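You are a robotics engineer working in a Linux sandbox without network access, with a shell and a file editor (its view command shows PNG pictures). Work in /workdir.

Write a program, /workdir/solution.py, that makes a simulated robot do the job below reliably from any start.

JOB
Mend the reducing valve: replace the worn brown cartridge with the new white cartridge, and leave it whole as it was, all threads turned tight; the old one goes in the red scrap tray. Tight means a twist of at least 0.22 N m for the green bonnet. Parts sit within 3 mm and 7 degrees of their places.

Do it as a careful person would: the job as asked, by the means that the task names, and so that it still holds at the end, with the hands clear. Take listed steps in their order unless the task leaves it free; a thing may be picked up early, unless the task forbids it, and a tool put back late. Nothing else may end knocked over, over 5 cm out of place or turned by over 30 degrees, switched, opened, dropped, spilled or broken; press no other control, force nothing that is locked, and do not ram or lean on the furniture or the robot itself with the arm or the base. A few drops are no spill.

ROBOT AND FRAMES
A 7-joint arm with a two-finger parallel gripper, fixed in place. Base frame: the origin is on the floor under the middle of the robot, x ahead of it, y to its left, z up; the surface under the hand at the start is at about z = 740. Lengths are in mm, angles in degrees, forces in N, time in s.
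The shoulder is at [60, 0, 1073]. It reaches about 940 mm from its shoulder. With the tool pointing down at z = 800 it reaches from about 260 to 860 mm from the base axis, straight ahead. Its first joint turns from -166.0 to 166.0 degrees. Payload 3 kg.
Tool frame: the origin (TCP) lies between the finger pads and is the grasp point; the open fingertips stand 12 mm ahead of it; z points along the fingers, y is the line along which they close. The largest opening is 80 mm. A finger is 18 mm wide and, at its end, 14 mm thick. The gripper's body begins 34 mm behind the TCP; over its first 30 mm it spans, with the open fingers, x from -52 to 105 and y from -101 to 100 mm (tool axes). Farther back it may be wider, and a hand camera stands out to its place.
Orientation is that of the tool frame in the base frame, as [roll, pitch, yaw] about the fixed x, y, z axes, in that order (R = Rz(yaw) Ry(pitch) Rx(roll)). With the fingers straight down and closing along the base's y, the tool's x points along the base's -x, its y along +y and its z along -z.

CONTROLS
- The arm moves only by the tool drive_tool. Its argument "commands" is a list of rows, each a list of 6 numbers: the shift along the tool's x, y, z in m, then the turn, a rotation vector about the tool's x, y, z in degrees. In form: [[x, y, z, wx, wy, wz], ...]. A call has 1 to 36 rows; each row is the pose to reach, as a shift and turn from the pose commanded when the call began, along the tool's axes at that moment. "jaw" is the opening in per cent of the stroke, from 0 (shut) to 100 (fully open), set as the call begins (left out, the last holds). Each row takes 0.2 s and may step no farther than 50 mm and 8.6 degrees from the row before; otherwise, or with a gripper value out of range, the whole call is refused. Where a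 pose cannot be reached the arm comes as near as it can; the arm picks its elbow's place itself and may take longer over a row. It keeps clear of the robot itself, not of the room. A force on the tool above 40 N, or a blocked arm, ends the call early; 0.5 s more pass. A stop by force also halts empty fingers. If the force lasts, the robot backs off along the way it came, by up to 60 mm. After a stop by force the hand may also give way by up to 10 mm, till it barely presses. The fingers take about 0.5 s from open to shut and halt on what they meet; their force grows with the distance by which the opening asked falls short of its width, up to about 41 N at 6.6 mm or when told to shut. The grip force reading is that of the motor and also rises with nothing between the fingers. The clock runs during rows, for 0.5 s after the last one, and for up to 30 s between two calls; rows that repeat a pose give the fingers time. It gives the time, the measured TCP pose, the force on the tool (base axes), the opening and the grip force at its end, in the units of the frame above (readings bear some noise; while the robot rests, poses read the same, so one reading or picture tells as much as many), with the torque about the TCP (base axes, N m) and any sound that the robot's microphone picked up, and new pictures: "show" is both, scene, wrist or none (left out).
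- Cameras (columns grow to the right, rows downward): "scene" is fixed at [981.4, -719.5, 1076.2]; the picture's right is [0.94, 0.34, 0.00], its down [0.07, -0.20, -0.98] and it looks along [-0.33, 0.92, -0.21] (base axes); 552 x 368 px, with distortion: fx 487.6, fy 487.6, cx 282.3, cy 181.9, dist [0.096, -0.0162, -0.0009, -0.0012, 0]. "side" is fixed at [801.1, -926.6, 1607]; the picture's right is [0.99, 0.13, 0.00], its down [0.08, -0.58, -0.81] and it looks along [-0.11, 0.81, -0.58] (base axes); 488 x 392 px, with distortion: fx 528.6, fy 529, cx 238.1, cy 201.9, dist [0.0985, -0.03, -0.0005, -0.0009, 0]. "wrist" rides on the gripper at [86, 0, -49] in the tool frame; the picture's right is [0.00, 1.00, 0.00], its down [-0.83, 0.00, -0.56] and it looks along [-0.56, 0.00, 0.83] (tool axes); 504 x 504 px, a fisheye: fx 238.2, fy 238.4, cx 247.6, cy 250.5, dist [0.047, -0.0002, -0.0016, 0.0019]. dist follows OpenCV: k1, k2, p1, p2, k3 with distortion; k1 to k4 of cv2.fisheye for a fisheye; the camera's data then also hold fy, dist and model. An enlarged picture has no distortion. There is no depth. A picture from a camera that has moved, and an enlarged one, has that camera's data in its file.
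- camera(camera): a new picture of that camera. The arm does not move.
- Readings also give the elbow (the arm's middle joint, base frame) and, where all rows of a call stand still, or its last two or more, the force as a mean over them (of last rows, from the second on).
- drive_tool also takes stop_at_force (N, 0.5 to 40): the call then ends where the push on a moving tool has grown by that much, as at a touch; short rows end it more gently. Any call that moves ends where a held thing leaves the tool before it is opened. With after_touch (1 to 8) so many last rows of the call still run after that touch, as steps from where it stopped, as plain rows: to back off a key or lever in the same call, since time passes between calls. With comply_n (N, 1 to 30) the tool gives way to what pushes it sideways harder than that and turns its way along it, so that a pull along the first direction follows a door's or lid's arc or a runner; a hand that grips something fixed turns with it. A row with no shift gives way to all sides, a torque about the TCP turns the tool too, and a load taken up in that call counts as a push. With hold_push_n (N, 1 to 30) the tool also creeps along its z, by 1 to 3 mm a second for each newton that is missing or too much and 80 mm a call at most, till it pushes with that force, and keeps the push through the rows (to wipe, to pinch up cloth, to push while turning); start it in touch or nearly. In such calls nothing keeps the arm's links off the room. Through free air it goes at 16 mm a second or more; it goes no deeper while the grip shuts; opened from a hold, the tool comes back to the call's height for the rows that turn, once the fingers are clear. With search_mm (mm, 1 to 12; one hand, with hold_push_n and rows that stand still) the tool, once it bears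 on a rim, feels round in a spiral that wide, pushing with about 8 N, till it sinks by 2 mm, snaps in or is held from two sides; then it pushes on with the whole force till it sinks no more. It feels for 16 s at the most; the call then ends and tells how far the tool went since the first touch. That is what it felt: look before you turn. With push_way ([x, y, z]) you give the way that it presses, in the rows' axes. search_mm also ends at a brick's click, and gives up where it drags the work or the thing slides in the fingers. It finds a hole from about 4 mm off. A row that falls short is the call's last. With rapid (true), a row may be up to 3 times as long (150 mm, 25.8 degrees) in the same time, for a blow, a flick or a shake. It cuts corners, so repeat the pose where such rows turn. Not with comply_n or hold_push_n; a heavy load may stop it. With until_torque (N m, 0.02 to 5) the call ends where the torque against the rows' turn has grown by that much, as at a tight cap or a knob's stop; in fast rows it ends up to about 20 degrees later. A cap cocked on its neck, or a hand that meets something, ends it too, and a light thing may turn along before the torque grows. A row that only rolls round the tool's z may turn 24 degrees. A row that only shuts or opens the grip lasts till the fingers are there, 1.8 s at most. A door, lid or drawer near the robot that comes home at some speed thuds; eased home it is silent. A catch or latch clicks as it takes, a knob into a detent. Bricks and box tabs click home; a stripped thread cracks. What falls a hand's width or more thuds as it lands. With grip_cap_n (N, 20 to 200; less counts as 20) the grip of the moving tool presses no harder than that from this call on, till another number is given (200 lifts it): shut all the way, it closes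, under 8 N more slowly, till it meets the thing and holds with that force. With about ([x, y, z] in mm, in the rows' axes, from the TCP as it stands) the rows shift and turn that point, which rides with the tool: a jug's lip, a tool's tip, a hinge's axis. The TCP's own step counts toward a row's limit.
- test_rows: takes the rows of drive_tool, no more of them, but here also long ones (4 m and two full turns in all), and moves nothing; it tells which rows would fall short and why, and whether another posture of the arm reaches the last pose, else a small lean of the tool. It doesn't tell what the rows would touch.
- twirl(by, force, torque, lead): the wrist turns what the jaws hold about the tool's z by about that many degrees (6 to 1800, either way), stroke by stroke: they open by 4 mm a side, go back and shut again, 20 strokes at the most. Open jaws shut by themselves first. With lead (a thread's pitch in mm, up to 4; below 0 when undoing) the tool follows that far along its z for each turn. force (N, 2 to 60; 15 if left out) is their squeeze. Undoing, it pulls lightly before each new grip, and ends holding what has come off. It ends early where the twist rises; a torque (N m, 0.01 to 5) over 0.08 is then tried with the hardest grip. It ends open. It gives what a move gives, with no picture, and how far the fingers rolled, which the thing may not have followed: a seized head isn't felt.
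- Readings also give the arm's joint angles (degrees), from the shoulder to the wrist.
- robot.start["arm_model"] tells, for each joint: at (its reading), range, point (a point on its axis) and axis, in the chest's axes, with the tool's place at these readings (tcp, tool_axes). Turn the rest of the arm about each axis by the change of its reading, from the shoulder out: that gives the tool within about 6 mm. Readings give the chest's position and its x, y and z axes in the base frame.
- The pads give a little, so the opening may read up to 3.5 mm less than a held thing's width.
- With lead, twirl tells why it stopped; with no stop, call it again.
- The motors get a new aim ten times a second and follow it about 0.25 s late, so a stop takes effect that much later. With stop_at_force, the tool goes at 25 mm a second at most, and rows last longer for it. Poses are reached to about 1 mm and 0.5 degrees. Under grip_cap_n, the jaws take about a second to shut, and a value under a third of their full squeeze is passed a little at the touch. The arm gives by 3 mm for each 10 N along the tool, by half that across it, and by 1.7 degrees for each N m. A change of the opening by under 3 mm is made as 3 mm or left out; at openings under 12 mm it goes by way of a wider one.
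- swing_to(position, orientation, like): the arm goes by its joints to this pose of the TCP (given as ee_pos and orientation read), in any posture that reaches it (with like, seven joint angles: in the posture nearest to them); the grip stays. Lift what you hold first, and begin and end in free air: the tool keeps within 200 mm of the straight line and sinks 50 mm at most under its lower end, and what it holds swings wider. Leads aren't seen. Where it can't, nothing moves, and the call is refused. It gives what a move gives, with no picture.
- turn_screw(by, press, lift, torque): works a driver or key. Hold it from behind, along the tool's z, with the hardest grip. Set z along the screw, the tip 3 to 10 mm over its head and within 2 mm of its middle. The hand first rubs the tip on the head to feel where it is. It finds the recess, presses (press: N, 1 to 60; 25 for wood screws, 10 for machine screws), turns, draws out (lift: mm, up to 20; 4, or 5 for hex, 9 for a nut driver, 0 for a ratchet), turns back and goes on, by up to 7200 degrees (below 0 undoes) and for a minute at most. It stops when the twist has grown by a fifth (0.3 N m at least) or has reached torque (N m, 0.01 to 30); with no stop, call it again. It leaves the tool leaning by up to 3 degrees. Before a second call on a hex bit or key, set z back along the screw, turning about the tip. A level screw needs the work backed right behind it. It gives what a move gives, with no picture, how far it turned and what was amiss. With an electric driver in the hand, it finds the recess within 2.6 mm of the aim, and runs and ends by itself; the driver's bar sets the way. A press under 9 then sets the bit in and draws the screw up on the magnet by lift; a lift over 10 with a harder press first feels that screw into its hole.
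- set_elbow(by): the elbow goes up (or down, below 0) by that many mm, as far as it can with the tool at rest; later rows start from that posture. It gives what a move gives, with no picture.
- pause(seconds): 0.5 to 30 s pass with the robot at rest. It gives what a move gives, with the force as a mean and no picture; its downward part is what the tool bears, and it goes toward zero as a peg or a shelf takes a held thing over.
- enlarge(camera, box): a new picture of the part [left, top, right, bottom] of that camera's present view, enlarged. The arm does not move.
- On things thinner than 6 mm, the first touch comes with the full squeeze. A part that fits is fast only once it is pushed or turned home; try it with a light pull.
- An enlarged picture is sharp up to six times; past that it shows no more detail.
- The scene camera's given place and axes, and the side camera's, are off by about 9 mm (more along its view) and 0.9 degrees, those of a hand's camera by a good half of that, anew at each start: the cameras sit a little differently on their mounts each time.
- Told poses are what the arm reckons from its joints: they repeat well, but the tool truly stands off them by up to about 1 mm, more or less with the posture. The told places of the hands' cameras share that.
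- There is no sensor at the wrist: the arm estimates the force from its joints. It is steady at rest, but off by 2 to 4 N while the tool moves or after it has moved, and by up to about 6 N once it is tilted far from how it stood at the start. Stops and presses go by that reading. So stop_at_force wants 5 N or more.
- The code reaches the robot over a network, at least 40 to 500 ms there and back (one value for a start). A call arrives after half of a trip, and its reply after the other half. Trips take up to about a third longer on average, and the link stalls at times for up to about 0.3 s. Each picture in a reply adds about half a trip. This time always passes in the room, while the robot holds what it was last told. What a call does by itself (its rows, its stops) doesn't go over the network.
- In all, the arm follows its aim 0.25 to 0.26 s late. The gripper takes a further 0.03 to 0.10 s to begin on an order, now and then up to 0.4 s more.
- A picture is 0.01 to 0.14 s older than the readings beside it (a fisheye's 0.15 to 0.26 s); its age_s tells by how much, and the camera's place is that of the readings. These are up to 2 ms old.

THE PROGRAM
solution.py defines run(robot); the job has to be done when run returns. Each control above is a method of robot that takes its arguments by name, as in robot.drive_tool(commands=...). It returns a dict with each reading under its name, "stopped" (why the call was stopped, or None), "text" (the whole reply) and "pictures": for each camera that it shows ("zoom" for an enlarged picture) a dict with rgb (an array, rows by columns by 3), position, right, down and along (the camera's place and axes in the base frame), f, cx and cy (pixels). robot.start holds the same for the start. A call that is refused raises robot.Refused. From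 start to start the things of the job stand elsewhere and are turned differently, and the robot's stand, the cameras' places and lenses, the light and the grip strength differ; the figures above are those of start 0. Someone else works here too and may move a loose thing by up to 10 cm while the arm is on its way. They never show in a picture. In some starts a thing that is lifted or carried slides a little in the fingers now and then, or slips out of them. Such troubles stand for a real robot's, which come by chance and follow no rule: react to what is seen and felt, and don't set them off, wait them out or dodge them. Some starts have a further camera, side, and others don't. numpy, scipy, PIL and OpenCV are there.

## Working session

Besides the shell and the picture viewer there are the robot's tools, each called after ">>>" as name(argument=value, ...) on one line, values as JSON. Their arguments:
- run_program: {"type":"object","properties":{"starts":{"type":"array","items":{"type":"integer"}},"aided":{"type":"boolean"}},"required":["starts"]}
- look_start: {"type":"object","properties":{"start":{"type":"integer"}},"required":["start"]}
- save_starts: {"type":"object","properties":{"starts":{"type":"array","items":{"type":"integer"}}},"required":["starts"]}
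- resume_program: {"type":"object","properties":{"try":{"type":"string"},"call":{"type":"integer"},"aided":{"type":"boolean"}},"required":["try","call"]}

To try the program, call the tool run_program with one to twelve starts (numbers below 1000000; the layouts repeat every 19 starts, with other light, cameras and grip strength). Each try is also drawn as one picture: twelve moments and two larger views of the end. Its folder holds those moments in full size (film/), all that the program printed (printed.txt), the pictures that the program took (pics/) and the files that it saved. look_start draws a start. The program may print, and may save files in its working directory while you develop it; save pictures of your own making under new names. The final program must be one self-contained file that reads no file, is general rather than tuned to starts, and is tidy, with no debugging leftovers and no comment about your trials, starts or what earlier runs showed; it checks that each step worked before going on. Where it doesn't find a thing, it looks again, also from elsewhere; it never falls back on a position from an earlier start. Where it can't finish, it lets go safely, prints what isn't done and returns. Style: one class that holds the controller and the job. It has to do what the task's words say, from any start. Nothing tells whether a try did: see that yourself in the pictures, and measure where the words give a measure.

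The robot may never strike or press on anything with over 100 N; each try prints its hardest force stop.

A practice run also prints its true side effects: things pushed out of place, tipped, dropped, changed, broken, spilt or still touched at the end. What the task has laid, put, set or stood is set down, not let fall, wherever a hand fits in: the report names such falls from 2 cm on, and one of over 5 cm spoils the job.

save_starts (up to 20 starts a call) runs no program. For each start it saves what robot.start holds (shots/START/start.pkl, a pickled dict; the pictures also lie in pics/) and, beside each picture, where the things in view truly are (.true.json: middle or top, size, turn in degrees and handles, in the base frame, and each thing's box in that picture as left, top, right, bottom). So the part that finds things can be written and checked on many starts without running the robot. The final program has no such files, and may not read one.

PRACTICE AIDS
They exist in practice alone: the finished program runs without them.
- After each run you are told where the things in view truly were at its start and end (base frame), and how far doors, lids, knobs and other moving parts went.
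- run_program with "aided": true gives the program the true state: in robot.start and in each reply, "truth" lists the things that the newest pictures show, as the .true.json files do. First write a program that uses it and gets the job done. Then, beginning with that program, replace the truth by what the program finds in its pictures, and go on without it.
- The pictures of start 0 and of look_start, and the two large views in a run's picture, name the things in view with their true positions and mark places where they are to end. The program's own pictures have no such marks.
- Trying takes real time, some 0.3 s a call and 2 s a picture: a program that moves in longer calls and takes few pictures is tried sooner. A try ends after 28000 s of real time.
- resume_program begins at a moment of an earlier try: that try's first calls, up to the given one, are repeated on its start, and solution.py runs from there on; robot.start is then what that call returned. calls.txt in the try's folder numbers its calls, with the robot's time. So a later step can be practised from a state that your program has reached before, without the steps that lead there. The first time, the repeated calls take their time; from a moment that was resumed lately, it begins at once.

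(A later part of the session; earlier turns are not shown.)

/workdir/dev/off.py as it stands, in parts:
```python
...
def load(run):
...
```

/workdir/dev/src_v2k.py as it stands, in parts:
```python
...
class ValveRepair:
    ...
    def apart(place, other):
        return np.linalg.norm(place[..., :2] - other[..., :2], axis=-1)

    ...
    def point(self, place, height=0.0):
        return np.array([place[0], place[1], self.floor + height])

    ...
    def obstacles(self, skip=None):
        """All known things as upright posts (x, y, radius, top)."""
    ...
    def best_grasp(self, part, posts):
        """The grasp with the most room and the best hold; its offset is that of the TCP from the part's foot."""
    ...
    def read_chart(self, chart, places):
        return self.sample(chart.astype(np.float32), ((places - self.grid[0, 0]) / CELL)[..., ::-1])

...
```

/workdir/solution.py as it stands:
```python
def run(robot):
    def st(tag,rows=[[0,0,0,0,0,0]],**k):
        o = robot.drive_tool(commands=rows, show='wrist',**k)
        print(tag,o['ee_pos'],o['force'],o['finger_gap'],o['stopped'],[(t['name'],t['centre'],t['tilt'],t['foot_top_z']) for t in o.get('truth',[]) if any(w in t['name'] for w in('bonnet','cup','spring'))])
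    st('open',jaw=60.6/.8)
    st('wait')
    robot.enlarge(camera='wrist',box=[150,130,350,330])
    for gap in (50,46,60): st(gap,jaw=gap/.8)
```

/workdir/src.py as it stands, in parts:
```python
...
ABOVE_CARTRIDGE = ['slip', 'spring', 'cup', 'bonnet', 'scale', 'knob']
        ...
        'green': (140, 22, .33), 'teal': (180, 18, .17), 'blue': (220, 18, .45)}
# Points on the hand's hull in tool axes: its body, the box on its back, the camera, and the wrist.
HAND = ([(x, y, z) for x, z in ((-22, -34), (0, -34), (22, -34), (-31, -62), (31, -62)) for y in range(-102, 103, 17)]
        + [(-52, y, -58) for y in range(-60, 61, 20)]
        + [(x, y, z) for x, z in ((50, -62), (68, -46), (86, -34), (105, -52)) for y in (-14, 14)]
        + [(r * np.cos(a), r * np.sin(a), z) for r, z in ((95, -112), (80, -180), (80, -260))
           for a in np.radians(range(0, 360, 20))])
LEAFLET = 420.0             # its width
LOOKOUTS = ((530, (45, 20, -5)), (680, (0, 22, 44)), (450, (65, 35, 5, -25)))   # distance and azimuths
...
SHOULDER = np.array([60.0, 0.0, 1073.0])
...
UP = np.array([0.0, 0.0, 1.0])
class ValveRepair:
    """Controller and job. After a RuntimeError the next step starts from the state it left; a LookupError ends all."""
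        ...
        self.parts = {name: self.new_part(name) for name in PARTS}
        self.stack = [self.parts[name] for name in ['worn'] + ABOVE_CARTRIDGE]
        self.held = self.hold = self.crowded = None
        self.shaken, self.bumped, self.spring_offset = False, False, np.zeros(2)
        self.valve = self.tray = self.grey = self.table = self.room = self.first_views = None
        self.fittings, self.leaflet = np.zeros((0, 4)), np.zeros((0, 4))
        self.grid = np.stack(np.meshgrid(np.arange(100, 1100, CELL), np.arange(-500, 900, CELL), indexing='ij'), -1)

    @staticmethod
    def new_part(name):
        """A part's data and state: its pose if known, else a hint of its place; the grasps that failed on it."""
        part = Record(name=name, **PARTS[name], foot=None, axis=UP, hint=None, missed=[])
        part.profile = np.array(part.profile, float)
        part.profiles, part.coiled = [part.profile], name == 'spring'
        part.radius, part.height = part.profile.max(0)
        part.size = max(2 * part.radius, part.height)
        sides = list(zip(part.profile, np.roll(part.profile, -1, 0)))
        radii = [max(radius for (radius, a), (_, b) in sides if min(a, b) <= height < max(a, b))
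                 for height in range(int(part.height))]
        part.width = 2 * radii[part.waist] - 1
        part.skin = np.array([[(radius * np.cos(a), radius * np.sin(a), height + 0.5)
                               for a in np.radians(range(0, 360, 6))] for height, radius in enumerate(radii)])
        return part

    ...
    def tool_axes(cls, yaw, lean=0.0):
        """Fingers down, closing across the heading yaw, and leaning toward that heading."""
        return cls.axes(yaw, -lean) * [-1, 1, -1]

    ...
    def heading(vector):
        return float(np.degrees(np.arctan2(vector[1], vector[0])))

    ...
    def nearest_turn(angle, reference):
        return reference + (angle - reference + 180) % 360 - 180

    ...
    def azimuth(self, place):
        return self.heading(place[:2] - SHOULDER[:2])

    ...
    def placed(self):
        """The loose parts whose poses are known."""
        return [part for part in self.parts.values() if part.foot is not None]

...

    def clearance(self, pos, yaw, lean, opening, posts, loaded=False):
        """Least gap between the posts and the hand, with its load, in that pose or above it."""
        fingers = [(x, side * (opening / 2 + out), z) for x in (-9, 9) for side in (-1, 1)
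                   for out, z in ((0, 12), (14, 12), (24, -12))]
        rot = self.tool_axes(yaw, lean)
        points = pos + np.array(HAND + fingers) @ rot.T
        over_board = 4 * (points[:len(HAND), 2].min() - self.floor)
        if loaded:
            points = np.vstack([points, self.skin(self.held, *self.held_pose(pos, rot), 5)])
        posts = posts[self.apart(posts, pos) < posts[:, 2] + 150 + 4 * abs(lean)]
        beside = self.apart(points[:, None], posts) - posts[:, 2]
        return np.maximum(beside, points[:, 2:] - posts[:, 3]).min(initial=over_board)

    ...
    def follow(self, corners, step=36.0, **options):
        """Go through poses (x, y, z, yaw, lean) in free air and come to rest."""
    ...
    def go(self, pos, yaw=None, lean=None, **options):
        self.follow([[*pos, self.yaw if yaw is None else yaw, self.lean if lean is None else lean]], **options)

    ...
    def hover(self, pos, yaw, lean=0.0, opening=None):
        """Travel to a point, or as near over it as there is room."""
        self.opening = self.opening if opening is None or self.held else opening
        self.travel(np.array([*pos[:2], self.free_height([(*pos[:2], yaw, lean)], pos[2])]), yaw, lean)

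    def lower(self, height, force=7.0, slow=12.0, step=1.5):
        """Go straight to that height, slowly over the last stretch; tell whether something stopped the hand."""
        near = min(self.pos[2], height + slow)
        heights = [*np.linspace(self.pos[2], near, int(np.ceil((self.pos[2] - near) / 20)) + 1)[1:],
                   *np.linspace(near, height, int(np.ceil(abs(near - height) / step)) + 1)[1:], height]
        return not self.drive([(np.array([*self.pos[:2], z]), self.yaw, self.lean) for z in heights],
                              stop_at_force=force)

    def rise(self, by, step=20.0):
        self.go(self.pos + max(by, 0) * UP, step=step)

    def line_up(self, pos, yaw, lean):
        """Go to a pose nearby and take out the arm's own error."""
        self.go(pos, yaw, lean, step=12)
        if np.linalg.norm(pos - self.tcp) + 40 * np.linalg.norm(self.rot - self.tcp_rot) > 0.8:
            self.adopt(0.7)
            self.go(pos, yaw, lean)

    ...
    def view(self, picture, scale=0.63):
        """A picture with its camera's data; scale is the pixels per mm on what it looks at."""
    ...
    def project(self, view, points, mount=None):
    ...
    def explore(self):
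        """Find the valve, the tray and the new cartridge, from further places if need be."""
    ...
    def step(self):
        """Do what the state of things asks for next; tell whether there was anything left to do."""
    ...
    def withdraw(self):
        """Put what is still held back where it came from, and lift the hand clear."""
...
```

```bash
cd /workdir && nproc && cat > dev/zone.py <<'E'
import sys; sys.path.insert(0,'/workdir/dev')
from off import *
from multiprocessing import Pool
run=sys.argv[1]; j=load(run); order=['new']+ABOVE_CARTRIDGE
F=j.fittings; u=(F[-4,:2]-F[-9,:2]); u=F[72+8,:2]/np.linalg.norm(F[72+8,:2]); v=-F[-2,:2]/np.linalg.norm(F[-2,:2])
US=range(-130,131,20); VS=range(130,-131,-20)
def one(a):
    name,n,uu,vv=a; p=j.parts[name]; j.stack=[j.parts[k] for k in order[:n]]
    xy=j.valve+uu*u+vv*v; plate=abs(uu)<120 and abs(vv)<60
    p.foot,p.axis=j.point(xy,10*plate),UP; posts=j.obstacles(skip=p)
    tall=posts[posts[:,3]>j.floor+15]
    if (j.apart(tall,xy)-tall[:,2]).min()<p.radius-3 or not j.read_chart(j.table,xy[None,None])[0,0]>.5: p.foot=None; return '   .'
    g=j.best_grasp(p,posts); p.foot=None
    return '%4.0f'%g.room if g.rating>-1e9 else '   X'
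if __name__=='__main__':
  for name,n in [x.split(':') for x in sys.argv[2:]]:
    r=Pool(os.cpu_count()).map(one,[(name,int(n),a,b) for b in VS for a in US])
    print(name,order[:int(n)])
    for i,b in enumerate(VS): print('%4d|'%b+''.join(r[i*len(US):(i+1)*len(US)]))
E
time python3 dev/zone.py runs/043_start139 cup:3 cup:1 knob:6
```

```text
2
mount True [ 0.4  2.7 10.5 -0.3  0.2 -0.2] [644.4 430.8]
cup ['new', 'slip', 'spring']
 130|   .   .   .   .   .   .   .   .   .   .   .   .   X   X
 110|   7   3   .   .   .   .   .   .   .   .   .   .   X   X
  90|   8  -3  -6  -8  -8  -9 -11   .   .   .   .   .  -9  -6
  70|   4  -6  -3  -4  -4  -5 -11 -11 -10 -10  -7  -7  -4  -1
  50|   2   5  10   9   4  -3  -3  -3 -11  -9  -7   3   5   3
  30|  -4   .   .   .   .   .   .   .   .   .   .   .   .  -6
  10|   .   .   .   .   .   .   .   .   .   .   .   .   .   .
 -10|   .   .   .   .   .   .   .   .   .   .   .   .   .   .
 -30|   .   .   .   .   .   .   .   .   .   .   .   .   .   4
 -50|   4   2   8   4   2   .   .   .   .   4   4   9  12   3
 -70|   4   3   3   3   6   4   .   .   4   6   2   3   3  12
 -90|  11  11  12  12   7   7  12  12  12  12   9  12  12  12
-110|  12  12  12  12  12  12   9  10  12  12  12  12  12  12
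-130|  12  12  12  12  12  12  12  12  12  12  12  12  12  12
cup ['new']
 130|   .   .   .   .   .   .   .   .   .   .   .   .   X   X
 110|   7   3   .   .   .   .   .   .   .   .   .   .   X   X
  90|   8  -3  -6  -8  -8  -9 -11   .   .   .   .   .  -9  -6
  70|   4  -6  -3  -4  -4  -5 -11 -11 -10 -10  -7  -7   2  -1
  50|   2   5  10   9   4  -3  -3  -3  -8  -7   4   4   5   3
  30|  -4   .   .   .   .   .   .   .   .   .   .   .   .  -6
  10|   .   .   .   .   .   .   .   .   .   .   .   .   .   .
 -10|   .   .   .   .   .   .   .   .   .   .   .   .   .   .
 -30|   .   .   .   .   .   .   .   .   .   .   .   .   .   4
 -50|   4   2   8   4   2   .   .   .   .   4   4   9  12   3
 -70|   4   3   3   3   6   4   .   .   4   6   2   3   3  12
 -90|  11  11  12  12  10   8  12  12  10  11  11  12  12  12
-110|  12  12  12  12  12  12  12  12  12  12  12  12  12  12
-130|  12  12  12  12  12  12  12  12  12  12  12  12  12  12
knob ['new', 'slip', 'spring', 'cup', 'bonnet', 'scale']
 130|   .   .   .   .   .   .   .   .   .   .   .   .   X   X
 110|   5   3   .   .   .   .   .   .   .   .   .   .   X   X
  90|   5  -3  -6  -6  -8  -9 -11   .   .   .   .   . -12  -9
  70|   4  -4  -3  -9  -7  -6 -11 -14 -10 -10  -4  -7 -13   1
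  50|  -4   5  -7 -10  -2  -7 -10 -11 -14 -10  -3  -1  -8   2
  30|  -4   .   .   .   .   .   .   .   .   .   .   .   .  -6
  10|   .   .   .   .   .   .   .   .   .   .   .   .   .   .
 -10|   .   .   .   .   .   .   .   .   .   .   .   .   .   .
 -30|   .   .   .   .   .   .   .   .   .   .   .   .   .   4
 -50|   3   3   8   4  -0   .   .   .   .  -2   3  10  12   3
 -70|   4   3   7   6   4   4   .   .   4   3   6   6   9  12
 -90|  10  11   9  12  11  10  11  12  12  12  12  11  12  12
-110|  12  12  12  12   7  12  12  12  12   7  12  12  12  12
-130|  12  12  12  12  12  12  12  12  12  12  12  12  12  12
real	1m1.690s
user	1m34.553s
sys	0m0.690s
```

```bash
cd /workdir && cat > /tmp/h.py <<'E'
import pickle
def run(robot):
    j=ValveRepair(robot); out=[]
    cam=robot.start['pictures']['scene']
    p=np.array([520,-60,1000.])
    look=j.heading(p-cam['position'])
    for yaw in (look-180,look-90,look-45,look,look+45):
        j.go(p,yaw,0)
        v=j.view(cam); c=j.project(v,p+[0,0,130]); h=105
        x,y=int(np.clip(c[0],h,552-h)),int(np.clip(c[1],h,368-h))
        z=robot.enlarge(camera='scene',box=[x-h,y-h,x+h,y+h])['pictures']['zoom']
        out.append((z,j.tcp,j.tcp_rot,j.reading['joint angles']))
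    pickle.dump(out,open('h.pkl','wb'))
E
cat src.py /tmp/h.py > solution.py
```

```text
(no output)
```

>>> run_program(starts=[0])

```text
start 0: the program ran to its end; ended at 12 s after 10 calls; force stops 0; side effects: none; picture: runs/052_start0/film.png
truly, at the start (base frame, mm): reducing valve body middle [762.0, 157.0, 788.0], turned -39.0 degrees; white cartridge middle [910.0, -138.0, 775.0], turned -7.0 degrees; yellow scale ring middle [762.0, 157.0, 898.0], turned -39.0 degrees; green bonnet middle [762.0, 157.0, 864.0], turned -39.0 degrees; red setting knob middle [762.0, 157.0, 913.0], turned -39.0 degrees; red scrap tray top [547.0, 301.0, 753.0], turned -45.0 degrees; red scrap tray middle [547.0, 301.0, 764.0], turned -45.0 degrees
truly, at the end (base frame, mm): reducing valve body middle [762.0, 157.0, 788.0], turned -39.0 degrees; white cartridge middle [910.0, -138.0, 775.0], turned -7.0 degrees; yellow scale ring middle [762.0, 157.0, 898.0], turned -39.0 degrees; green bonnet middle [762.0, 157.0, 864.0], turned -39.0 degrees; red setting knob middle [762.0, 157.0, 913.0], turned -39.0 degrees; red scrap tray top [547.0, 301.0, 753.0], turned -45.0 degrees; red scrap tray middle [547.0, 301.0, 764.0], turned -45.0 degrees
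```

```bash
cd /workdir; cat > /tmp/b.py <<'E'
import sys; sys.path.insert(0,'/workdir/dev')
from off import *
class R: start=pickle.load(open('/workdir/shots/0/start.pkl','rb'))
j=ValveRepair(R()); ims=[]
for z,p,rot,q in pickle.load(open('runs/052_start0/h.pkl','rb')):
    v=j.view(z); im=cv2.resize(v.rgb,None,fx=1,fy=1).copy(); print(q,im.shape)
    for u in j.project(v,p+np.array(HAND)@rot.T): cv2.circle(im,(int(u[0]),int(u[1])),2,(255,0,0),-1)
    for zz in range(0,-301,-50):
        u=j.project(v,p+zz*rot[:,2]); cv2.circle(im,(int(u[0]),int(u[1])),3,(0,255,0),-1)
    ims.append(cv2.resize(im,(520,520)))
ims.append(0*ims[0])
cv2.imwrite('/tmp/m.png',np.vstack([np.hstack(ims[:3]),np.hstack(ims[3:])])[...,::-1])
E
python3 /tmp/b.py
```

```text
[7.5, -9.1, -15.0, 140.0, -2.9, 48.9, 49.7] (372, 552, 3)
[13.7, -9.5, -21.1, 140.1, -4.2, 48.9, -39.3] (372, 552, 3)
[21.2, -9.9, -28.5, 139.9, -6.1, 49.3, -82.8] (372, 552, 3)
[24.7, -10.5, -32.0, 140.2, -7.3, 48.8, -127.1] (372, 552, 3)
[28.7, -11.1, -36.0, 140.1, -8.3, 49.0, -171.2] (372, 552, 3)
```

View /tmp/m.png

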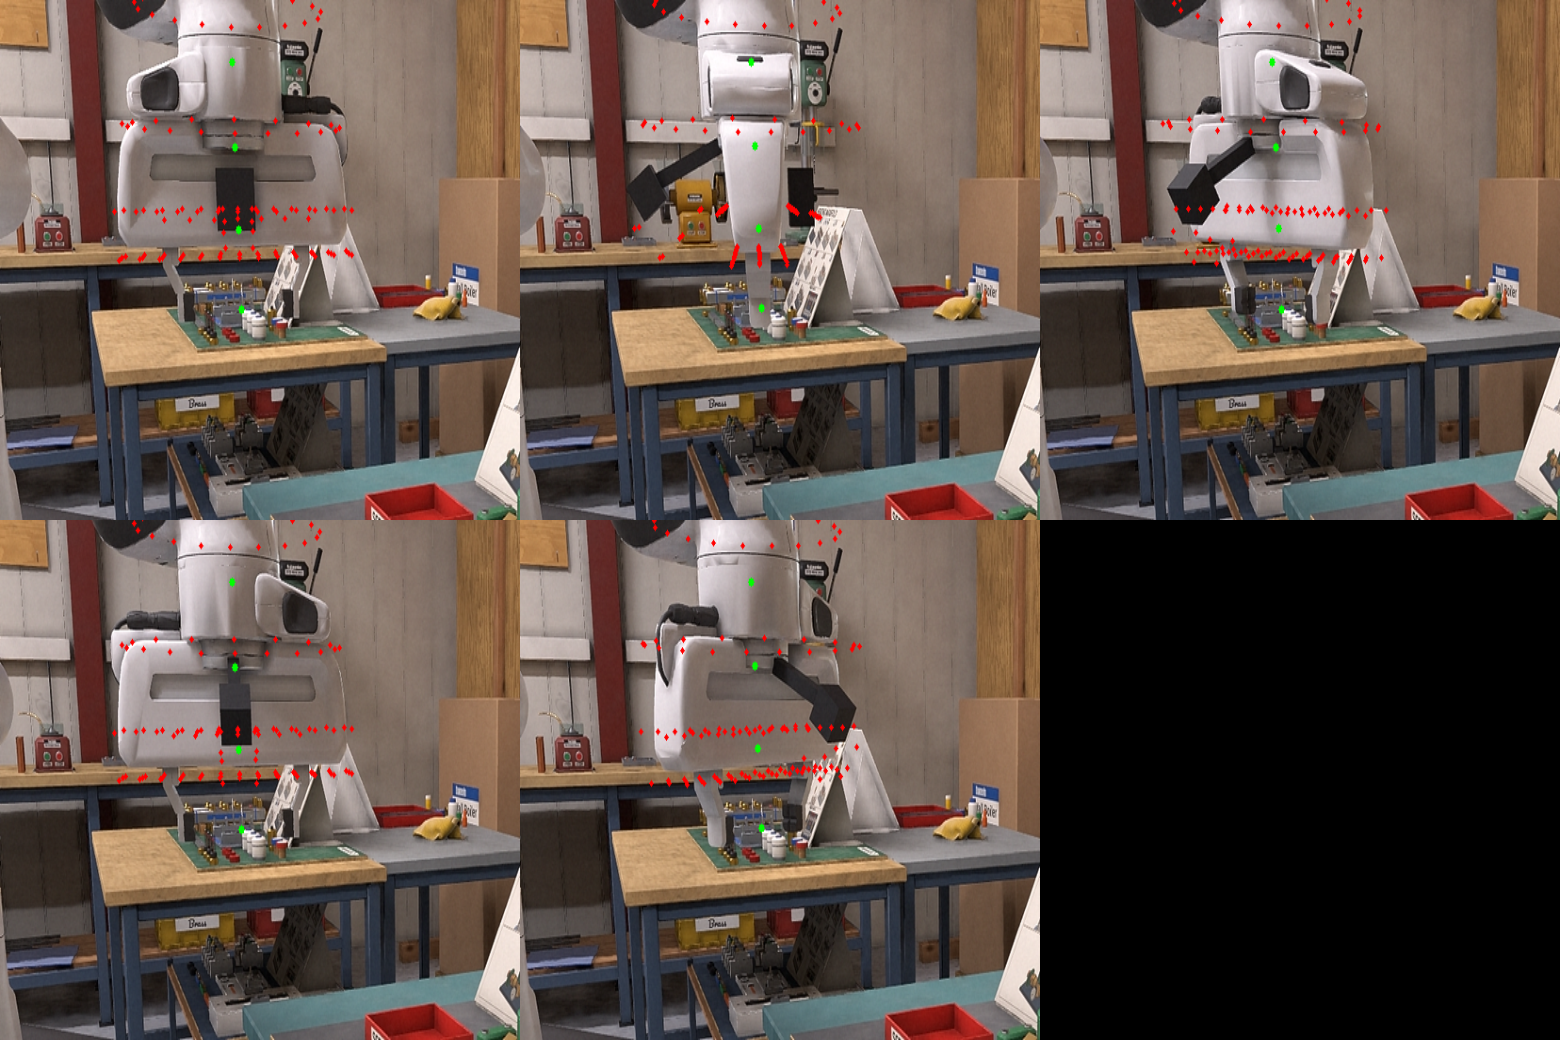

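```bash
cd /workdir && cat > /tmp/c.py <<'E'
import sys; sys.path.insert(0,'/workdir/dev')
from off import *
for f in sorted(glob.glob('shots/*/start.pkl'),key=lambda f:int(f.split('/')[1])):
    class R: start=pickle.load(open(f,'rb'))
    j=ValveRepair(R()); print(f.split('/')[1],j.eye,np.round(j.sight[:,2]*100))
E
python3 /tmp/c.py; grep -h "mount" runs/04[014]*/log.txt | cut -c1-70 | head -30
```

```text
0 [ 85.2  -0.4 -48. ] [-56.   0.  83.]
1 [ 86.2  -0.7 -48.4] [-56.   0.  83.]
2 [ 85.8   0.7 -47.9] [-56.  -0.  83.]
3 [ 86.9  -0.4 -48.2] [-56.   0.  83.]
4 [ 85.9  -0.9 -48.1] [-56.  -0.  83.]
5 [ 86.1  -0.7 -48.2] [-56.   0.  83.]
6 [ 85.5  -0.5 -48.4] [-56.  -0.  83.]
7 [ 86.8   0.7 -48. ] [-56.  -0.  83.]
8 [ 85.3  -0.1 -48.1] [-56.  -0.  83.]
9 [ 85.    0.8 -46.4] [-56.   0.  83.]
10 [ 86.5   0.5 -48.2] [-56.   0.  83.]
11 [ 85.5   0.3 -48.2] [-56.   0.  83.]
12 [ 85.5  -0.2 -48.1] [-56.   0.  83.]
13 [ 85.3  -0.5 -48.4] [-56.   0.  83.]
14 [ 86.9  -0.4 -47.9] [-56.  -0.  83.]
15 [ 85.9  -0.9 -48. ] [-56.  -0.  83.]
16 [ 86.6  -0.6 -47.9] [-56.  -0.  83.]
17 [ 86.8   0.3 -48. ] [-56.  -0.  83.]
18 [ 85.4  -0.1 -48.3] [-56.  -0.  83.]
133 [ 85.8  -0.3 -48.2] [-56.   0.  83.]
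137 [ 85.6  -0.4 -48.2] [-56.  -0.  83.]
139 [ 85.4  -0.4 -48.3] [-56.  -0.  83.]
140 [ 86.3   0.4 -48.2] [-56.  -0.  83.]
 15   26 mount [  0.9   0.1 -10.3  -0.   -0.    0.2] True score 0.63 t
308  666    drive {'until_torque': 0.3} 36 [702.1, 194.2, 889.3] [179.
 15   24 mount [-1.8  1.5 -9.8  0.1  0.6  0.4] True score 0.64 true [7
324  677    drive {'until_torque': 0.3} 36 [709.1, 204.9, 890.1] [179.
 15   28 mount [2.8 6.4 8.3 0.1 0.6 0. ] True score 0.63 true [629. 14
364  863    drive {'until_torque': 0.3} 36 [628.1, 143.0, 892.5] [180.
 15   26 mount [-1.   2.1 -1.4 -0.  -0.3 -0.2] True score 0.64 true [6
331  712    drive {'until_torque': 0.3} 36 [632.9, 267.9, 889.6] [-180
 15   25 mount [ 4.7  2.  -7.2  0.2  0.1 -0.7] True score 0.69 true [6
319  672    drive {'until_torque': 0.3} 36 [667.2, 209.8, 892.0] [-179
 15   26 mount [-5.  -4.1 -4.1 -0.3 -0.2  0.6] True score 0.58 true [6
384  829    drive {'until_torque': 0.3} 36 [681.3, 154.4, 892.3] [179.
 15   27 mount [0.4 1.5 4.6 0.8 0.  0.1] True score 0.64 true [658. 26
 33   66 mount [ 0.4  1.2  4.6  0.7 -0.   0. ] True score 0.66 true [6
336  751    drive {'until_torque': 0.3} 36 [657.5, 261.1, 889.8] [179.
 15   26 mount [-4.7 -0.6  3.   0.2 -0.8  0.4] True score 0.60 true [7
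324  713    drive {'until_torque': 0.3} 36 [760.6, 156.2, 890.0] [-179
 15   25 mount [-0.9  1.  -8.   0.  -0.1 -0.2] True score 0.68 true [7
308  633    drive {'until_torque': 0.3} 36 [755.3, 218.0, 890.1] [179.
324  653    drive {'until_torque': 0.3} 36 [754.8, 217.7, 889.8] [-179
 15   24 mount [-0.8  1.8 -0.6  0.2  0.1  0. ] True score 0.67 true [6
327  673    drive {'until_torque': 0.3} 36 [657.5, 166.3, 889.6] [-179
 15   26 mount [-1.  -0.1 -1.3  0.1  0.1  0.2] True score 0.68 true [5
378  839    drive {'until_torque': 0.3} 36 [584.5, 191.9, 893.0] [179.
 15   26 mount [0. 0. 0. 0. 0. 0.] False score 0.25 true [526. 252. 74
 30   55 mount [ 1.8  6.5 11.1 -0.9  0.5  0.1] True score 0.61 true [5
322  660    drive {'until_torque': 0.3} 36 [525.5, 251.7, 890.3] [-180
338  682    drive {'until_torque': 0.3} 36 [526.0, 251.6, 889.7] [179.
 15   27 mount [-0.1  1.4  4.6  0.8  0.2 -0.2] True score 0.64 true [6
313  693    drive {'until_torque': 0.3} 36 [657.5, 261.4, 890.3] [179.
```

```bash
cd /workdir && cat > /tmp/h.py <<'E'
def run(robot):
    j=ValveRepair(robot); j.explore()
    for _ in range(4): j.step()
    top=j.floor+164; print([p.name for p in j.stack])
    F=j.fittings; v=F[-2,:2]/np.linalg.norm(F[-2,:2])   # toward the gauge
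    for p in j.placed(): print(p.name,p.foot-j.point(j.valve))
    out=[]
    for x,y in [(50,0),(62,0),(74,0),(86,0),(98,0),(110,0),(118,0),(92,16),(92,22),(-42,0),(-54,0),(-62,0),(-45,22),(-45,30),(-42,-60),(-48,-60),(-55,-60),(-42,80),(-54,30)]:
        yaw=j.heading(v)+(0 if x>0 else 180); yaw=j.nearest_turn(yaw,j.azimuth(j.valve)+45)
        if not -95<yaw-j.azimuth(j.valve)<185: yaw=j.nearest_turn(yaw+180,j.azimuth(j.valve)+45)
        rot=j.tool_axes(yaw); pos=j.point(j.valve,164+25)-rot@[x,y,0]
        j.rise(top+25-j.pos[2]); j.follow([[*pos,yaw,0]],jaw=0); j.line_up(pos,yaw,0)
        low=j.floor+(80 if abs(x)>70 or abs(y)<25 else 35)
        hit=j.lower(low,force=6,slow=200,step=2.5)
        print((x,y),round(yaw),hit,'z %.1f'%(j.tcp[2]-top),np.round(j.tcp-j.pos,1),j.reading['force'])
    j.rise(top+25-j.pos[2])
E
cat src.py /tmp/h.py > solution.py
```

```text
(no output)
```

>>> run_program(starts=[137], aided=true)

```text
start 137: the program ran to its end; ended at 448 s after 147 calls; force stops 0; side effects: none; picture: runs/053_start137/film.png
truly, at the start (base frame, mm): reducing valve body middle [526.0, 252.0, 788.0], turned -57.0 degrees; white cartridge middle [733.0, 40.0, 775.0], turned 176.0 degrees; yellow scale ring middle [526.0, 252.0, 898.0], turned -57.0 degrees; green bonnet middle [526.0, 252.0, 864.0], turned -57.0 degrees; red setting knob middle [526.0, 252.0, 913.0], turned -57.0 degrees; red scrap tray top [390.0, 468.0, 753.0], turned -46.0 degrees; red scrap tray middle [390.0, 468.0, 764.0], turned -46.0 degrees; leaflet middle [621.0, 594.0, 882.0], turned -46.0 degrees
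truly, at the end (base frame, mm): reducing valve body middle [526.0, 252.0, 788.0], turned -57.0 degrees; white cartridge middle [733.0, 40.0, 775.0], turned 176.0 degrees; yellow scale ring middle [701.0, 226.0, 753.0], turned -66.0 degrees; green bonnet middle [526.0, 252.0, 864.0], turned -57.0 degrees; red setting knob middle [650.0, 300.0, 759.0], turned 59.0 degrees; red scrap tray top [390.0, 468.0, 753.0], turned -46.0 degrees; grey kitting board middle [646.0, 340.0, 744.0], turned -46.0 degrees; red scrap tray middle [390.0, 468.0, 764.0], turned -46.0 degrees; leaflet middle [621.0, 594.0, 882.0], turned -46.0 degrees
['worn', 'slip', 'spring', 'cup', 'bonnet']
new [ 206.95362904 -211.65510924    0.        ]
scale [ 1.75122110e+02 -2.57498369e+01  1.40087430e-04]
knob [ 1.24357516e+02  4.82984614e+01 -3.08001103e-05]
(50, 0) 34 True z -78.1 [-0.2 -0.   0. ] [0.8, 2.1, 1.5]
(62, 0) 34 True z -73.2 [-0.3  0.5  0. ] [1.5, -1.1, 2.6]
(74, 0) 34 True z -60.5 [-0.5 -0.5  0. ] [1.6, -0.3, 0.2]
(86, 0) 34 True z -51.8 [ 0.5 -0.3  0. ] [-0.1, -0.5, 1.2]
(98, 0) 34 True z -49.1 [ 0.3 -0.5  0. ] [-1.9, -0.3, 0.2]
(110, 0) 34 True z -66.1 [0.8 0.3 0. ] [0.2, -0.3, 0.7]
(118, 0) 34 True z -72.6 [0.7 0.1 0. ] [2.3, 0.2, 0.7]
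(92, 16) 34 True z -50.0 [-0.2 -0.   0. ] [1.5, -1.0, 2.1]
(92, 22) 34 True z -60.8 [ 0.  -0.1  0. ] [2.4, -0.6, -0.3]
(-42, 0) 34 True z -44.8 [ 0.4 -0.1  0. ] [2.0, -1.3, 0.0]
(-54, 0) 34 True z -44.5 [ 0.  -0.4  0. ] [1.1, 0.2, -1.2]
(-62, 0) 34 True z -55.5 [-0.1 -0.1  0. ] [-2.3, -2.8, 3.9]
(-45, 22) 34 True z -55.4 [-0.2  0.2  0. ] [-0.1, -1.2, 0.4]
(-45, 30) 34 True z -64.9 [ 0.4 -0.1  0. ] [1.8, -0.3, 0.2]
(-42, -60) 34 True z -100.8 [0.1 0.2 0. ] [2.1, -0.8, -0.7]
(-48, -60) 34 True z -116.4 [ 0.  -0.2  0. ] [-1.0, -1.6, -1.2]
(-55, -60) 34 False z -128.5 [-0.2  0.   0.5] [-1.1, -1.4, 2.7]
(-42, 80) 34 True z -103.2 [0.4 0.  0. ] [-0.9, 1.7, -0.8]
(-54, 30) 34 True z -64.9 [0.3 0.3 0. ] [0.4, -0.6, -0.9]
```

```bash
cd /workdir
python3 - <<'E'
s=open('src.py').read()
a=s.index("# Points on the hand's hull"); b=s.index("LEAFLET = 420.0")
s=s[:a]+'''# Points on the hand's hull in tool axes: its body, the box on its back, the camera, the wrist and its handle.
HAND = ([(side * x, y, z) for x, z in ((7, -35), (21, -35), (27, -70), (32, -112)) for side in (-1, 1)
         for y in range(-102, 103, 17)]
        + [(x, y, z) for x, z in ((-37, -44), (-52, -44), (-52, -88), (45, -78), (64, -68), (80, -56), (95, -48),
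                                  (105, -60), (113, -73)) for y in (-15, 0, 15)]
        + [(r * np.cos(a), r * np.sin(a), z) for r, z in ((48, -115), (54, -180), (58, -260))
           for a in np.radians(range(0, 360, 30))]
        + [(x, y, z) for x in (-45, 45) for y in (-92, -65, -40) for z in (-115, -160)])
KNUCKLE = [(0, 0, -58)] + [(r * np.cos(a), r * np.sin(a), z) for r, z in ((40, -48), (70, -15))
                           for a in np.radians(range(0, 360, 30))]   # round the last joint but one
'''+s[b:]
old=s[s.index("        rot = self.tool_axes(yaw, lean)\n        points = pos + np.array(HAND + fingers)"):s.index("        if loaded:\n")]
s=s.replace(old,'''        rot = self.tool_axes(yaw, lean)
        points = np.vstack([self.knuckle(pos, rot[:, 2]) + KNUCKLE, pos + np.array(HAND + fingers) @ rot.T])
        over_board = 4 * (points[:-len(fingers), 2].min() - self.floor)
''')
s=s.replace('''    def clearance(self, pos, yaw, lean, opening, posts, loaded=False):''','''    @staticmethod
    def knuckle(pos, way):
        """Place of the arm's last joint but one, with the fingers pointing that way."""
        wrist = pos - 210 * way
        inward = np.cross(way, np.cross(SHOULDER - wrist, way))
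        return wrist + 88 * inward / np.linalg.norm(inward)

    def clearance(self, pos, yaw, lean, opening, posts, loaded=False):''')
s=s.replace("posts[:, 2] + 150 + 4 * abs(lean)]","posts[:, 2] + 175 + 3 * abs(lean)]")
open('src.py','w').write(s)
E
time python3 dev/zone.py runs/043_start139 cup:3 knob:6
```

```text
mount True [ 0.4  2.7 10.5 -0.3  0.2 -0.2] [644.4 430.8]
cup ['new', 'slip', 'spring']
 130|   .   .   .   .   .   .   .   .   .   .   .   .   X   X
 110|   7   4   .   .   .   .   .   .   .   .   .   .   X   X
  90|   3  10  -7  -7  -5  -5  -8   .   .   .   .   .  -7  -5
  70|   4   3   4   4   4  -5  -8 -10  -5  -3  -3  -5  -6   3
  50|   4   6  10   9  10   2  -4  -4  -6  -6   6   6   6   3
  30|  -4   .   .   .   .   .   .   .   .   .   .   .   .  -6
  10|   .   .   .   .   .   .   .   .   .   .   .   .   .   .
 -10|   .   .   .   .   .   .   .   .   .   .   .   .   .   .
 -30|   .   .   .   .   .   .   .   .   .   .   .   .   .   4
 -50|   2   3   8   7   4   .   .   .   .   4   5   9  12   3
 -70|   4   3   3   3   6   4   .   .   4   6   3   3   3  10
 -90|  11  11  12  12   8  10  11  12  12  12  11  10  12  12
-110|  12  12  12  12  12  10  10  12   8  12  12  12  12  12
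-130|  12  12  12  12  12  12  12  12  12  12  12  12  12  12
knob ['new', 'slip', 'spring', 'cup', 'bonnet', 'scale']
 130|   .   .   .   .   .   .   .   .   .   .   .   .   X   X
 110|   7   4   .   .   .   .   .   .   .   .   .   .   X   X
  90|  12   6  -7  -7  -6  -9  -9   .   .   .   .   . -10  -9
  70|   4   3   4   0   0  -5 -13 -17 -16  -8  -3  -6  -5   2
  50|  -5   6   8  -3  -6  -8 -12 -12 -15 -12  -6   3   3   3
  30|  -4   .   .   .   .   .   .   .   .   .   .   .   .  -4
  10|   .   .   .   .   .   .   .   .   .   .   .   .   .   .
 -10|   .   .   .   .   .   .   .   .   .   .   .   .   .   .
 -30|   .   .   .   .   .   .   .   .   .   .   .   .   .   4
 -50|   3   3   7   4  -0   .   .   .   .  -5   3   8  12   3
 -70|   4   3   7   6   4   3   .   .   4   3   6   6   9  10
 -90|  10  11  12  12   8  10  11  12  12  12  11  10  12  12
-110|  12  12  12  12  12  10  10  12   8  12  12  12  12  12
-130|  12  12  12  12  12  12  12  12  12  12  12  12  12  12
real	1m11.843s
user	1m48.105s
sys	0m1.043s
```

```bash
cd /workdir && cat > dev/y7.py <<'E'
def run(robot):
    """Dev: sends the empty hand to the best grasps of imagined parts at tight spots."""
    j=ValveRepair(robot); j.explore(); F=j.fittings
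    u=F[80,:2]/np.linalg.norm(F[80,:2]); v=-F[-2,:2]/np.linalg.norm(F[-2,:2]); rng=np.random.default_rng(int(j.valve[0]))
    p=j.new_part('knob'); n=0
    while n<14:
        uu,vv=rng.uniform(-130,130),rng.uniform(-70,110); xy=j.valve+uu*u+vv*v
        p.foot,p.axis=j.point(xy,10*(abs(uu)<120 and abs(vv)<60)),UP; posts=j.obstacles(); tall=posts[posts[:,3]>j.floor+15]
        if (j.apart(tall,xy)-tall[:,2]).min()<p.radius or not j.read_chart(j.table,xy[None,None])[0,0]>.5: continue
        g=j.best_grasp(p,posts)
        if g.rating<-1e9 or not -7<g.room<6: continue
        n+=1; pos=p.foot+g.offset
        try:
            j.hover(pos,g.yaw,g.lean,g.opening); j.line_up(j.pos,g.yaw,g.lean); a=j.pos[2]
            hit=j.lower(pos[2],slow=200)
            print('u %.0f v %.0f room %.1f turn %.0f lean %d hit %d short %.1f'%(uu,vv,g.room,j.nearest_turn(g.yaw-j.heading(v),0),g.lean,hit,j.pos[2]-pos[2]),np.round(j.tcp-j.pos,1),j.reading['force'])
            j.rise(a-j.pos[2],step=8)
        except RuntimeError as e: print(uu,vv,e)
    j.withdraw()
E
cat src.py dev/y7.py > solution.py
```

```text
(no output)
```

>>> run_program(starts=[137,139,133,140], aided=true)

```text
start 137: the program ran to its end; ended at 556 s after 120 calls; force stops 0; side effects: none; picture: runs/054_start137/film.png
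truly, at the start (base frame, mm): reducing valve body middle [526.0, 252.0, 788.0], turned -57.0 degrees; white cartridge middle [733.0, 40.0, 775.0], turned 176.0 degrees; yellow scale ring middle [526.0, 252.0, 898.0], turned -57.0 degrees; green bonnet middle [526.0, 252.0, 864.0], turned -57.0 degrees; red setting knob middle [526.0, 252.0, 913.0], turned -57.0 degrees; red scrap tray top [390.0, 468.0, 753.0], turned -46.0 degrees; red scrap tray middle [390.0, 468.0, 764.0], turned -46.0 degrees; leaflet middle [621.0, 594.0, 882.0], turned -46.0 degrees
truly, at the end (base frame, mm): reducing valve body middle [526.0, 252.0, 788.0], turned -57.0 degrees; white cartridge middle [733.0, 40.0, 775.0], turned 176.0 degrees; yellow scale ring middle [526.0, 252.0, 898.0], turned -57.0 degrees; green bonnet middle [526.0, 252.0, 864.0], turned -57.0 degrees; red setting knob middle [526.0, 252.0, 913.0], turned -57.0 degrees; red scrap tray top [390.0, 468.0, 753.0], turned -46.0 degrees; grey kitting board middle [646.0, 340.0, 744.0], turned -46.0 degrees; leaflet middle [621.0, 594.0, 882.0], turned -46.0 degrees; red scrap tray middle [390.0, 468.0, 764.0], turned -46.0 degrees
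u -42 v -62 room 2.3 turn -31 lean 15 hit 0 short 0.0 [-0.6 -0.5 -0.5] [0.5, -0.1, 0.4]
u -27 v 61 room 3.5 turn -17 lean -35 hit 0 short 0.0 [0.5 0.  0.2] [-1.4, -1.6, -0.4]
u -32 v 50 room 4.2 turn 178 lean 28 hit 0 short 0.0 [0.2 0.3 0.1] [0.1, -0.1, 3.1]
u 70 v 36 room -3.9 turn -12 lean 0 hit 1 short 47.8 [-0.3  0.4  0. ] [-0.3, 0.6, -1.1]
u -125 v 63 room 4.5 turn 37 lean 0 hit 0 short 0.0 [ 0.4  0.9 -0.8] [0.2, -0.9, -0.1]
u 126 v -47 room 5.2 turn 70 lean 28 hit 0 short 0.0 [ 0.4  0.  -0.6] [0.5, 1.0, 0.7]
u -79 v 39 room -4.6 turn 33 lean 0 hit 1 short 47.6 [-0.2  0.7  0. ] [1.1, -0.6, 2.0]
u -12 v 65 room 2.4 turn 176 lean 28 hit 1 short 5.4 [0.5 0.1 0. ] [0.6, 1.9, 1.4]
u -15 v 50 room -0.6 turn -19 lean -50 hit 0 short 0.0 [1.1 0.3 1.6] [-1.0, -0.9, 7.1]
u -35 v 53 room 5.1 turn 178 lean 28 hit 1 short 1.6 [0.2 0.2 0. ] [-2.4, -1.3, 2.7]
u -69 v -48 room 2.4 turn -13 lean 15 hit 1 short 1.7 [ 0.2 -0.   0. ] [1.2, 0.5, 1.4]
u 21 v 43 room -2.4 turn -7 lean -50 hit 0 short 0.0 [1.2 1.1 1.6] [-1.7, -2.0, 4.3]
u -126 v -32 room 3.0 turn 128 lean 0 hit 1 short -0.3 [-0.1  0.9  0. ] [-0.7, 0.9, 1.5]
u 29 v 46 room 3.4 turn -8 lean -50 hit 1 short 1.6 [0.1 0.8 0. ] [-1.2, 0.6, 1.9]

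start 139: the program ran to its end; ended at 352 s after 106 calls; force stops 0; side effects: none; picture: runs/054_start139/film.png
truly, at the start (base frame, mm): reducing valve body middle [644.0, 431.0, 788.0], turned -31.0 degrees; white cartridge middle [742.0, 253.0, 775.0], turned 8.0 degrees; yellow scale ring middle [644.0, 431.0, 898.0], turned -31.0 degrees; green bonnet middle [644.0, 431.0, 864.0], turned -31.0 degrees; red setting knob middle [644.0, 431.0, 913.0], turned -31.0 degrees; red scrap tray top [447.0, 537.0, 753.0], turned -42.0 degrees; red scrap tray middle [447.0, 537.0, 764.0], turned -42.0 degrees
truly, at the end (base frame, mm): reducing valve body middle [644.0, 431.0, 788.0], turned -31.0 degrees; white cartridge middle [742.0, 253.0, 775.0], turned 8.0 degrees; yellow scale ring middle [644.0, 431.0, 898.0], turned -33.0 degrees; green bonnet middle [644.0, 431.0, 864.0], turned -31.0 degrees; red setting knob middle [644.0, 431.0, 913.0], turned -31.0 degrees; red scrap tray top [447.0, 537.0, 753.0], turned -42.0 degrees; leaflet middle [670.0, 677.0, 882.0], turned -42.0 degrees; grey kitting board middle [710.0, 425.0, 744.0], turned -42.0 degrees; red scrap tray middle [447.0, 537.0, 764.0], turned -42.0 degrees
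u -50 v -57 room 4.3 turn -37 lean 28 hit 0 short 0.0 [-0.6  0.3  1.6] [0.1, -1.3, 3.9]
u 105 v 54 room 2.8 turn -29 lean 15 hit 0 short 0.0 [1.3 1.4 6.7] [-0.1, -1.1, -0.8]
u -43 v -50 room -2.0 turn -37 lean 15 hit 1 short 31.4 [-1.2 -0.2  0. ] [-3.4, -2.6, 0.6]
u -109 v -64 room 3.5 turn -17 lean 0 hit 0 short 0.0 [0.  0.  0.2] [0.0, -0.6, 0.2]
u 109 v 40 room 2.8 turn -30 lean 15 hit 0 short 0.0 [-0.3  0.2  0.7] [0.4, 0.5, -0.9]
u 117 v 34 room 2.8 turn -30 lean 15 hit 0 short 0.0 [0.1 0.5 1.7] [0.7, -0.8, -0.5]
u -123 v -61 room 3.2 turn 89 lean -20 hit 1 short 3.5 [-0.3  0.2  0. ] [0.0, -1.1, -0.1]
u 52 v -40 room -6.8 turn 16 lean 0 hit 1 short 47.8 [-0.3  0.7  0. ] [-0.5, -1.8, -0.2]
u -81 v -61 room 3.5 turn -4 lean 28 hit 0 short 0.0 [-0.  -0.4  0.2] [1.5, -1.5, 1.1]
u -115 v -40 room 0.3 turn -61 lean 0 hit 0 short 0.0 [ 0.4 -0.4 -0.5] [-1.2, 0.1, -1.3]
u 126 v 33 room -2.5 turn -46 lean 15 hit 1 short 26.1 [0. 0. 0.] [0.2, -0.7, -0.3]
u 118 v -63 room 5.3 turn 41 lean 0 hit 0 short 0.0 [-0.2  0.3 -0.6] [-1.1, -1.9, -0.5]
u 49 v -68 room 3.5 turn 45 lean 28 hit 0 short 0.0 [-0.  -0.3  0.2] [2.2, 0.6, -0.2]
u -72 v 45 room -4.5 turn 28 lean 0 hit 1 short 47.6 [ 0.6 -0.3  0. ] [0.6, -1.7, 0.6]

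start 133: the program ran to its end; ended at 414 s after 113 calls; force stops 0; side effects: none; picture: runs/054_start133/film.png
truly, at the start (base frame, mm): reducing valve body middle [762.0, 157.0, 788.0], turned -39.0 degrees; white cartridge middle [910.0, -138.0, 775.0], turned -7.0 degrees; yellow scale ring middle [762.0, 157.0, 898.0], turned -39.0 degrees; green bonnet middle [762.0, 157.0, 864.0], turned -39.0 degrees; red setting knob middle [762.0, 157.0, 913.0], turned -39.0 degrees; red scrap tray top [547.0, 301.0, 753.0], turned -45.0 degrees; red scrap tray middle [547.0, 301.0, 764.0], turned -45.0 degrees
truly, at the end (base frame, mm): reducing valve body middle [762.0, 157.0, 788.0], turned -39.0 degrees; white cartridge middle [911.0, -138.0, 775.0], turned -7.0 degrees; yellow scale ring middle [763.0, 157.0, 898.0], turned -35.0 degrees; green bonnet middle [762.0, 157.0, 864.0], turned -39.0 degrees; red setting knob middle [762.0, 157.0, 913.0], turned -39.0 degrees; red scrap tray top [547.0, 301.0, 753.0], turned -45.0 degrees; grey kitting board middle [806.0, 179.0, 744.0], turned -45.0 degrees; leaflet middle [777.0, 433.0, 882.0], turned -44.0 degrees
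u -30 v 61 room -4.8 turn 57 lean 0 hit 1 short 8.0 [ 1.  -0.6  0. ] [0.3, 0.1, 1.3]
u -45 v -57 room 3.4 turn -37 lean 15 hit 0 short 0.0 [-0.4  0.1  0.8] [1.1, -1.4, 1.6]
u 107 v 46 room 2.8 turn -26 lean 15 hit 0 short 0.0 [ 0.4 -0.2  3.6] [0.3, -1.3, 1.2]
u 121 v 60 room -5.7 turn -27 lean 28 hit 1 short 54.5 [0. 0. 0.] [-0.4, -1.7, 2.1]
u -81 v 75 room 2.2 turn 1 lean 0 hit 0 short 0.0 [-0.2 -0.5  0.1] [1.0, 0.0, 2.0]
u 72 v -42 room 3.1 turn 1 lean 15 hit 0 short 0.0 [-0.1 -0.2 -0. ] [0.7, 0.0, 0.9]
u 127 v 45 room -5.5 turn -28 lean 28 hit 1 short 37.3 [0. 0. 0.] [-0.4, -0.7, 1.9]
u 73 v -67 room 5.5 turn -0 lean 28 hit 0 short 0.0 [ 0.   0.2 -0.3] [-0.7, -1.7, 1.7]
u -109 v 71 room 3.0 turn 18 lean 0 hit 0 short 0.0 [ 0.4 -0.  -0.2] [-1.1, 0.8, 0.6]
u 128 v 43 room -6.2 turn -28 lean 28 hit 1 short 45.2 [0. 0. 0.] [-0.2, -1.7, 1.1]
u -64 v 65 room 0.5 turn 15 lean 0 hit 0 short 0.0 [ 0.3 -0.2  2.7] [-2.0, -2.2, 5.9]
u 11 v 68 room -2.6 turn 25 lean 0 hit 0 short 0.0 [ 0.7 -0.1  2.6] [-1.6, -1.4, 5.5]
u 122 v -48 room 3.5 turn 28 lean 0 hit 0 short 0.0 [ 0.3  0.  -0.2] [0.2, -0.1, -0.1]
u 127 v 38 room -6.7 turn -43 lean 28 hit 1 short 32.9 [0. 0. 0.] [-1.2, -0.6, -1.1]

start 140: the program ran to its end; ended at 397 s after 115 calls; force stops 0; side effects: none; picture: runs/054_start140/film.png
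truly, at the start (base frame, mm): reducing valve body middle [712.0, 197.0, 788.0], turned -43.0 degrees; white cartridge middle [857.0, 54.0, 775.0], turned 141.0 degrees; yellow scale ring middle [712.0, 197.0, 898.0], turned -43.0 degrees; green bonnet middle [712.0, 197.0, 864.0], turned -43.0 degrees; red setting knob middle [712.0, 197.0, 913.0], turned -43.0 degrees; red scrap tray top [549.0, 344.0, 753.0], turned -42.0 degrees
truly, at the end (base frame, mm): reducing valve body middle [712.0, 197.0, 788.0], turned -43.0 degrees; white cartridge middle [857.0, 54.0, 775.0], turned 141.0 degrees; yellow scale ring middle [712.0, 197.0, 898.0], turned -43.0 degrees; green bonnet middle [712.0, 197.0, 864.0], turned -43.0 degrees; red setting knob middle [712.0, 197.0, 913.0], turned -43.0 degrees; red scrap tray top [549.0, 344.0, 753.0], turned -42.0 degrees; leaflet middle [770.0, 486.0, 882.0], turned -42.0 degrees; red scrap tray middle [549.0, 344.0, 764.0], turned -42.0 degrees; grey kitting board middle [813.0, 234.0, 744.0], turned -42.0 degrees
u 113 v 72 room -4.7 turn -5 lean 15 hit 1 short 22.3 [0. 0. 0.] [-0.8, -1.0, -1.2]
u -81 v -44 room 2.7 turn -12 lean 15 hit 0 short 0.0 [-0.5  0.1 -0.1] [0.1, 1.3, 0.3]
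u 51 v -57 room 5.6 turn 38 lean 28 hit 0 short 0.0 [-0.5 -0.7  1.5] [-2.2, -1.0, 4.8]
u -123 v -56 room 3.7 turn -84 lean 15 hit 0 short 0.0 [ 0.5 -0.1  0.6] [-1.0, 0.6, -1.3]
u 67 v 83 room -4.3 turn -62 lean 15 hit 1 short 16.7 [0. 0. 0.] [-2.3, 1.3, -1.4]
u -6 v 105 room 2.3 turn -27 lean 0 hit 0 short 0.0 [-0.   0.4 -0.6] [-0.8, 0.5, -1.2]
u 84 v -63 room 3.5 turn 20 lean 0 hit 0 short 0.0 [ 0.3  0.1 -0.2] [0.9, -1.0, 1.0]
u 95 v 60 room 2.1 turn -20 lean 15 hit 1 short 21.0 [0. 0. 0.] [-0.4, 0.6, -2.2]
u 8 v 72 room -2.5 turn 31 lean 0 hit 0 short 0.0 [-0.1 -0.1  2.6] [-2.3, -1.1, 4.0]
u 32 v 92 room 2.6 turn 15 lean 0 hit 0 short 0.0 [-0.2  0.3 -0.4] [-0.1, -0.3, -1.4]
u 6 v 83 room -3.6 turn 32 lean 0 hit 1 short 11.4 [ 0.6 -0.4  0. ] [0.0, 0.5, 0.4]
u -98 v -64 room 3.5 turn -26 lean 0 hit 0 short 0.0 [-0.3  0.1  0. ] [-0.8, -0.6, -0.5]
u -114 v 42 room -2.2 turn -111 lean 0 hit 1 short 37.8 [-0.5  0.6  0. ] [-0.9, -0.1, 0.0]
u -121 v 52 room 2.2 turn 70 lean -20 hit 0 short 0.0 [-0.2  0.3  0.3] [1.2, -1.0, -2.2]
```

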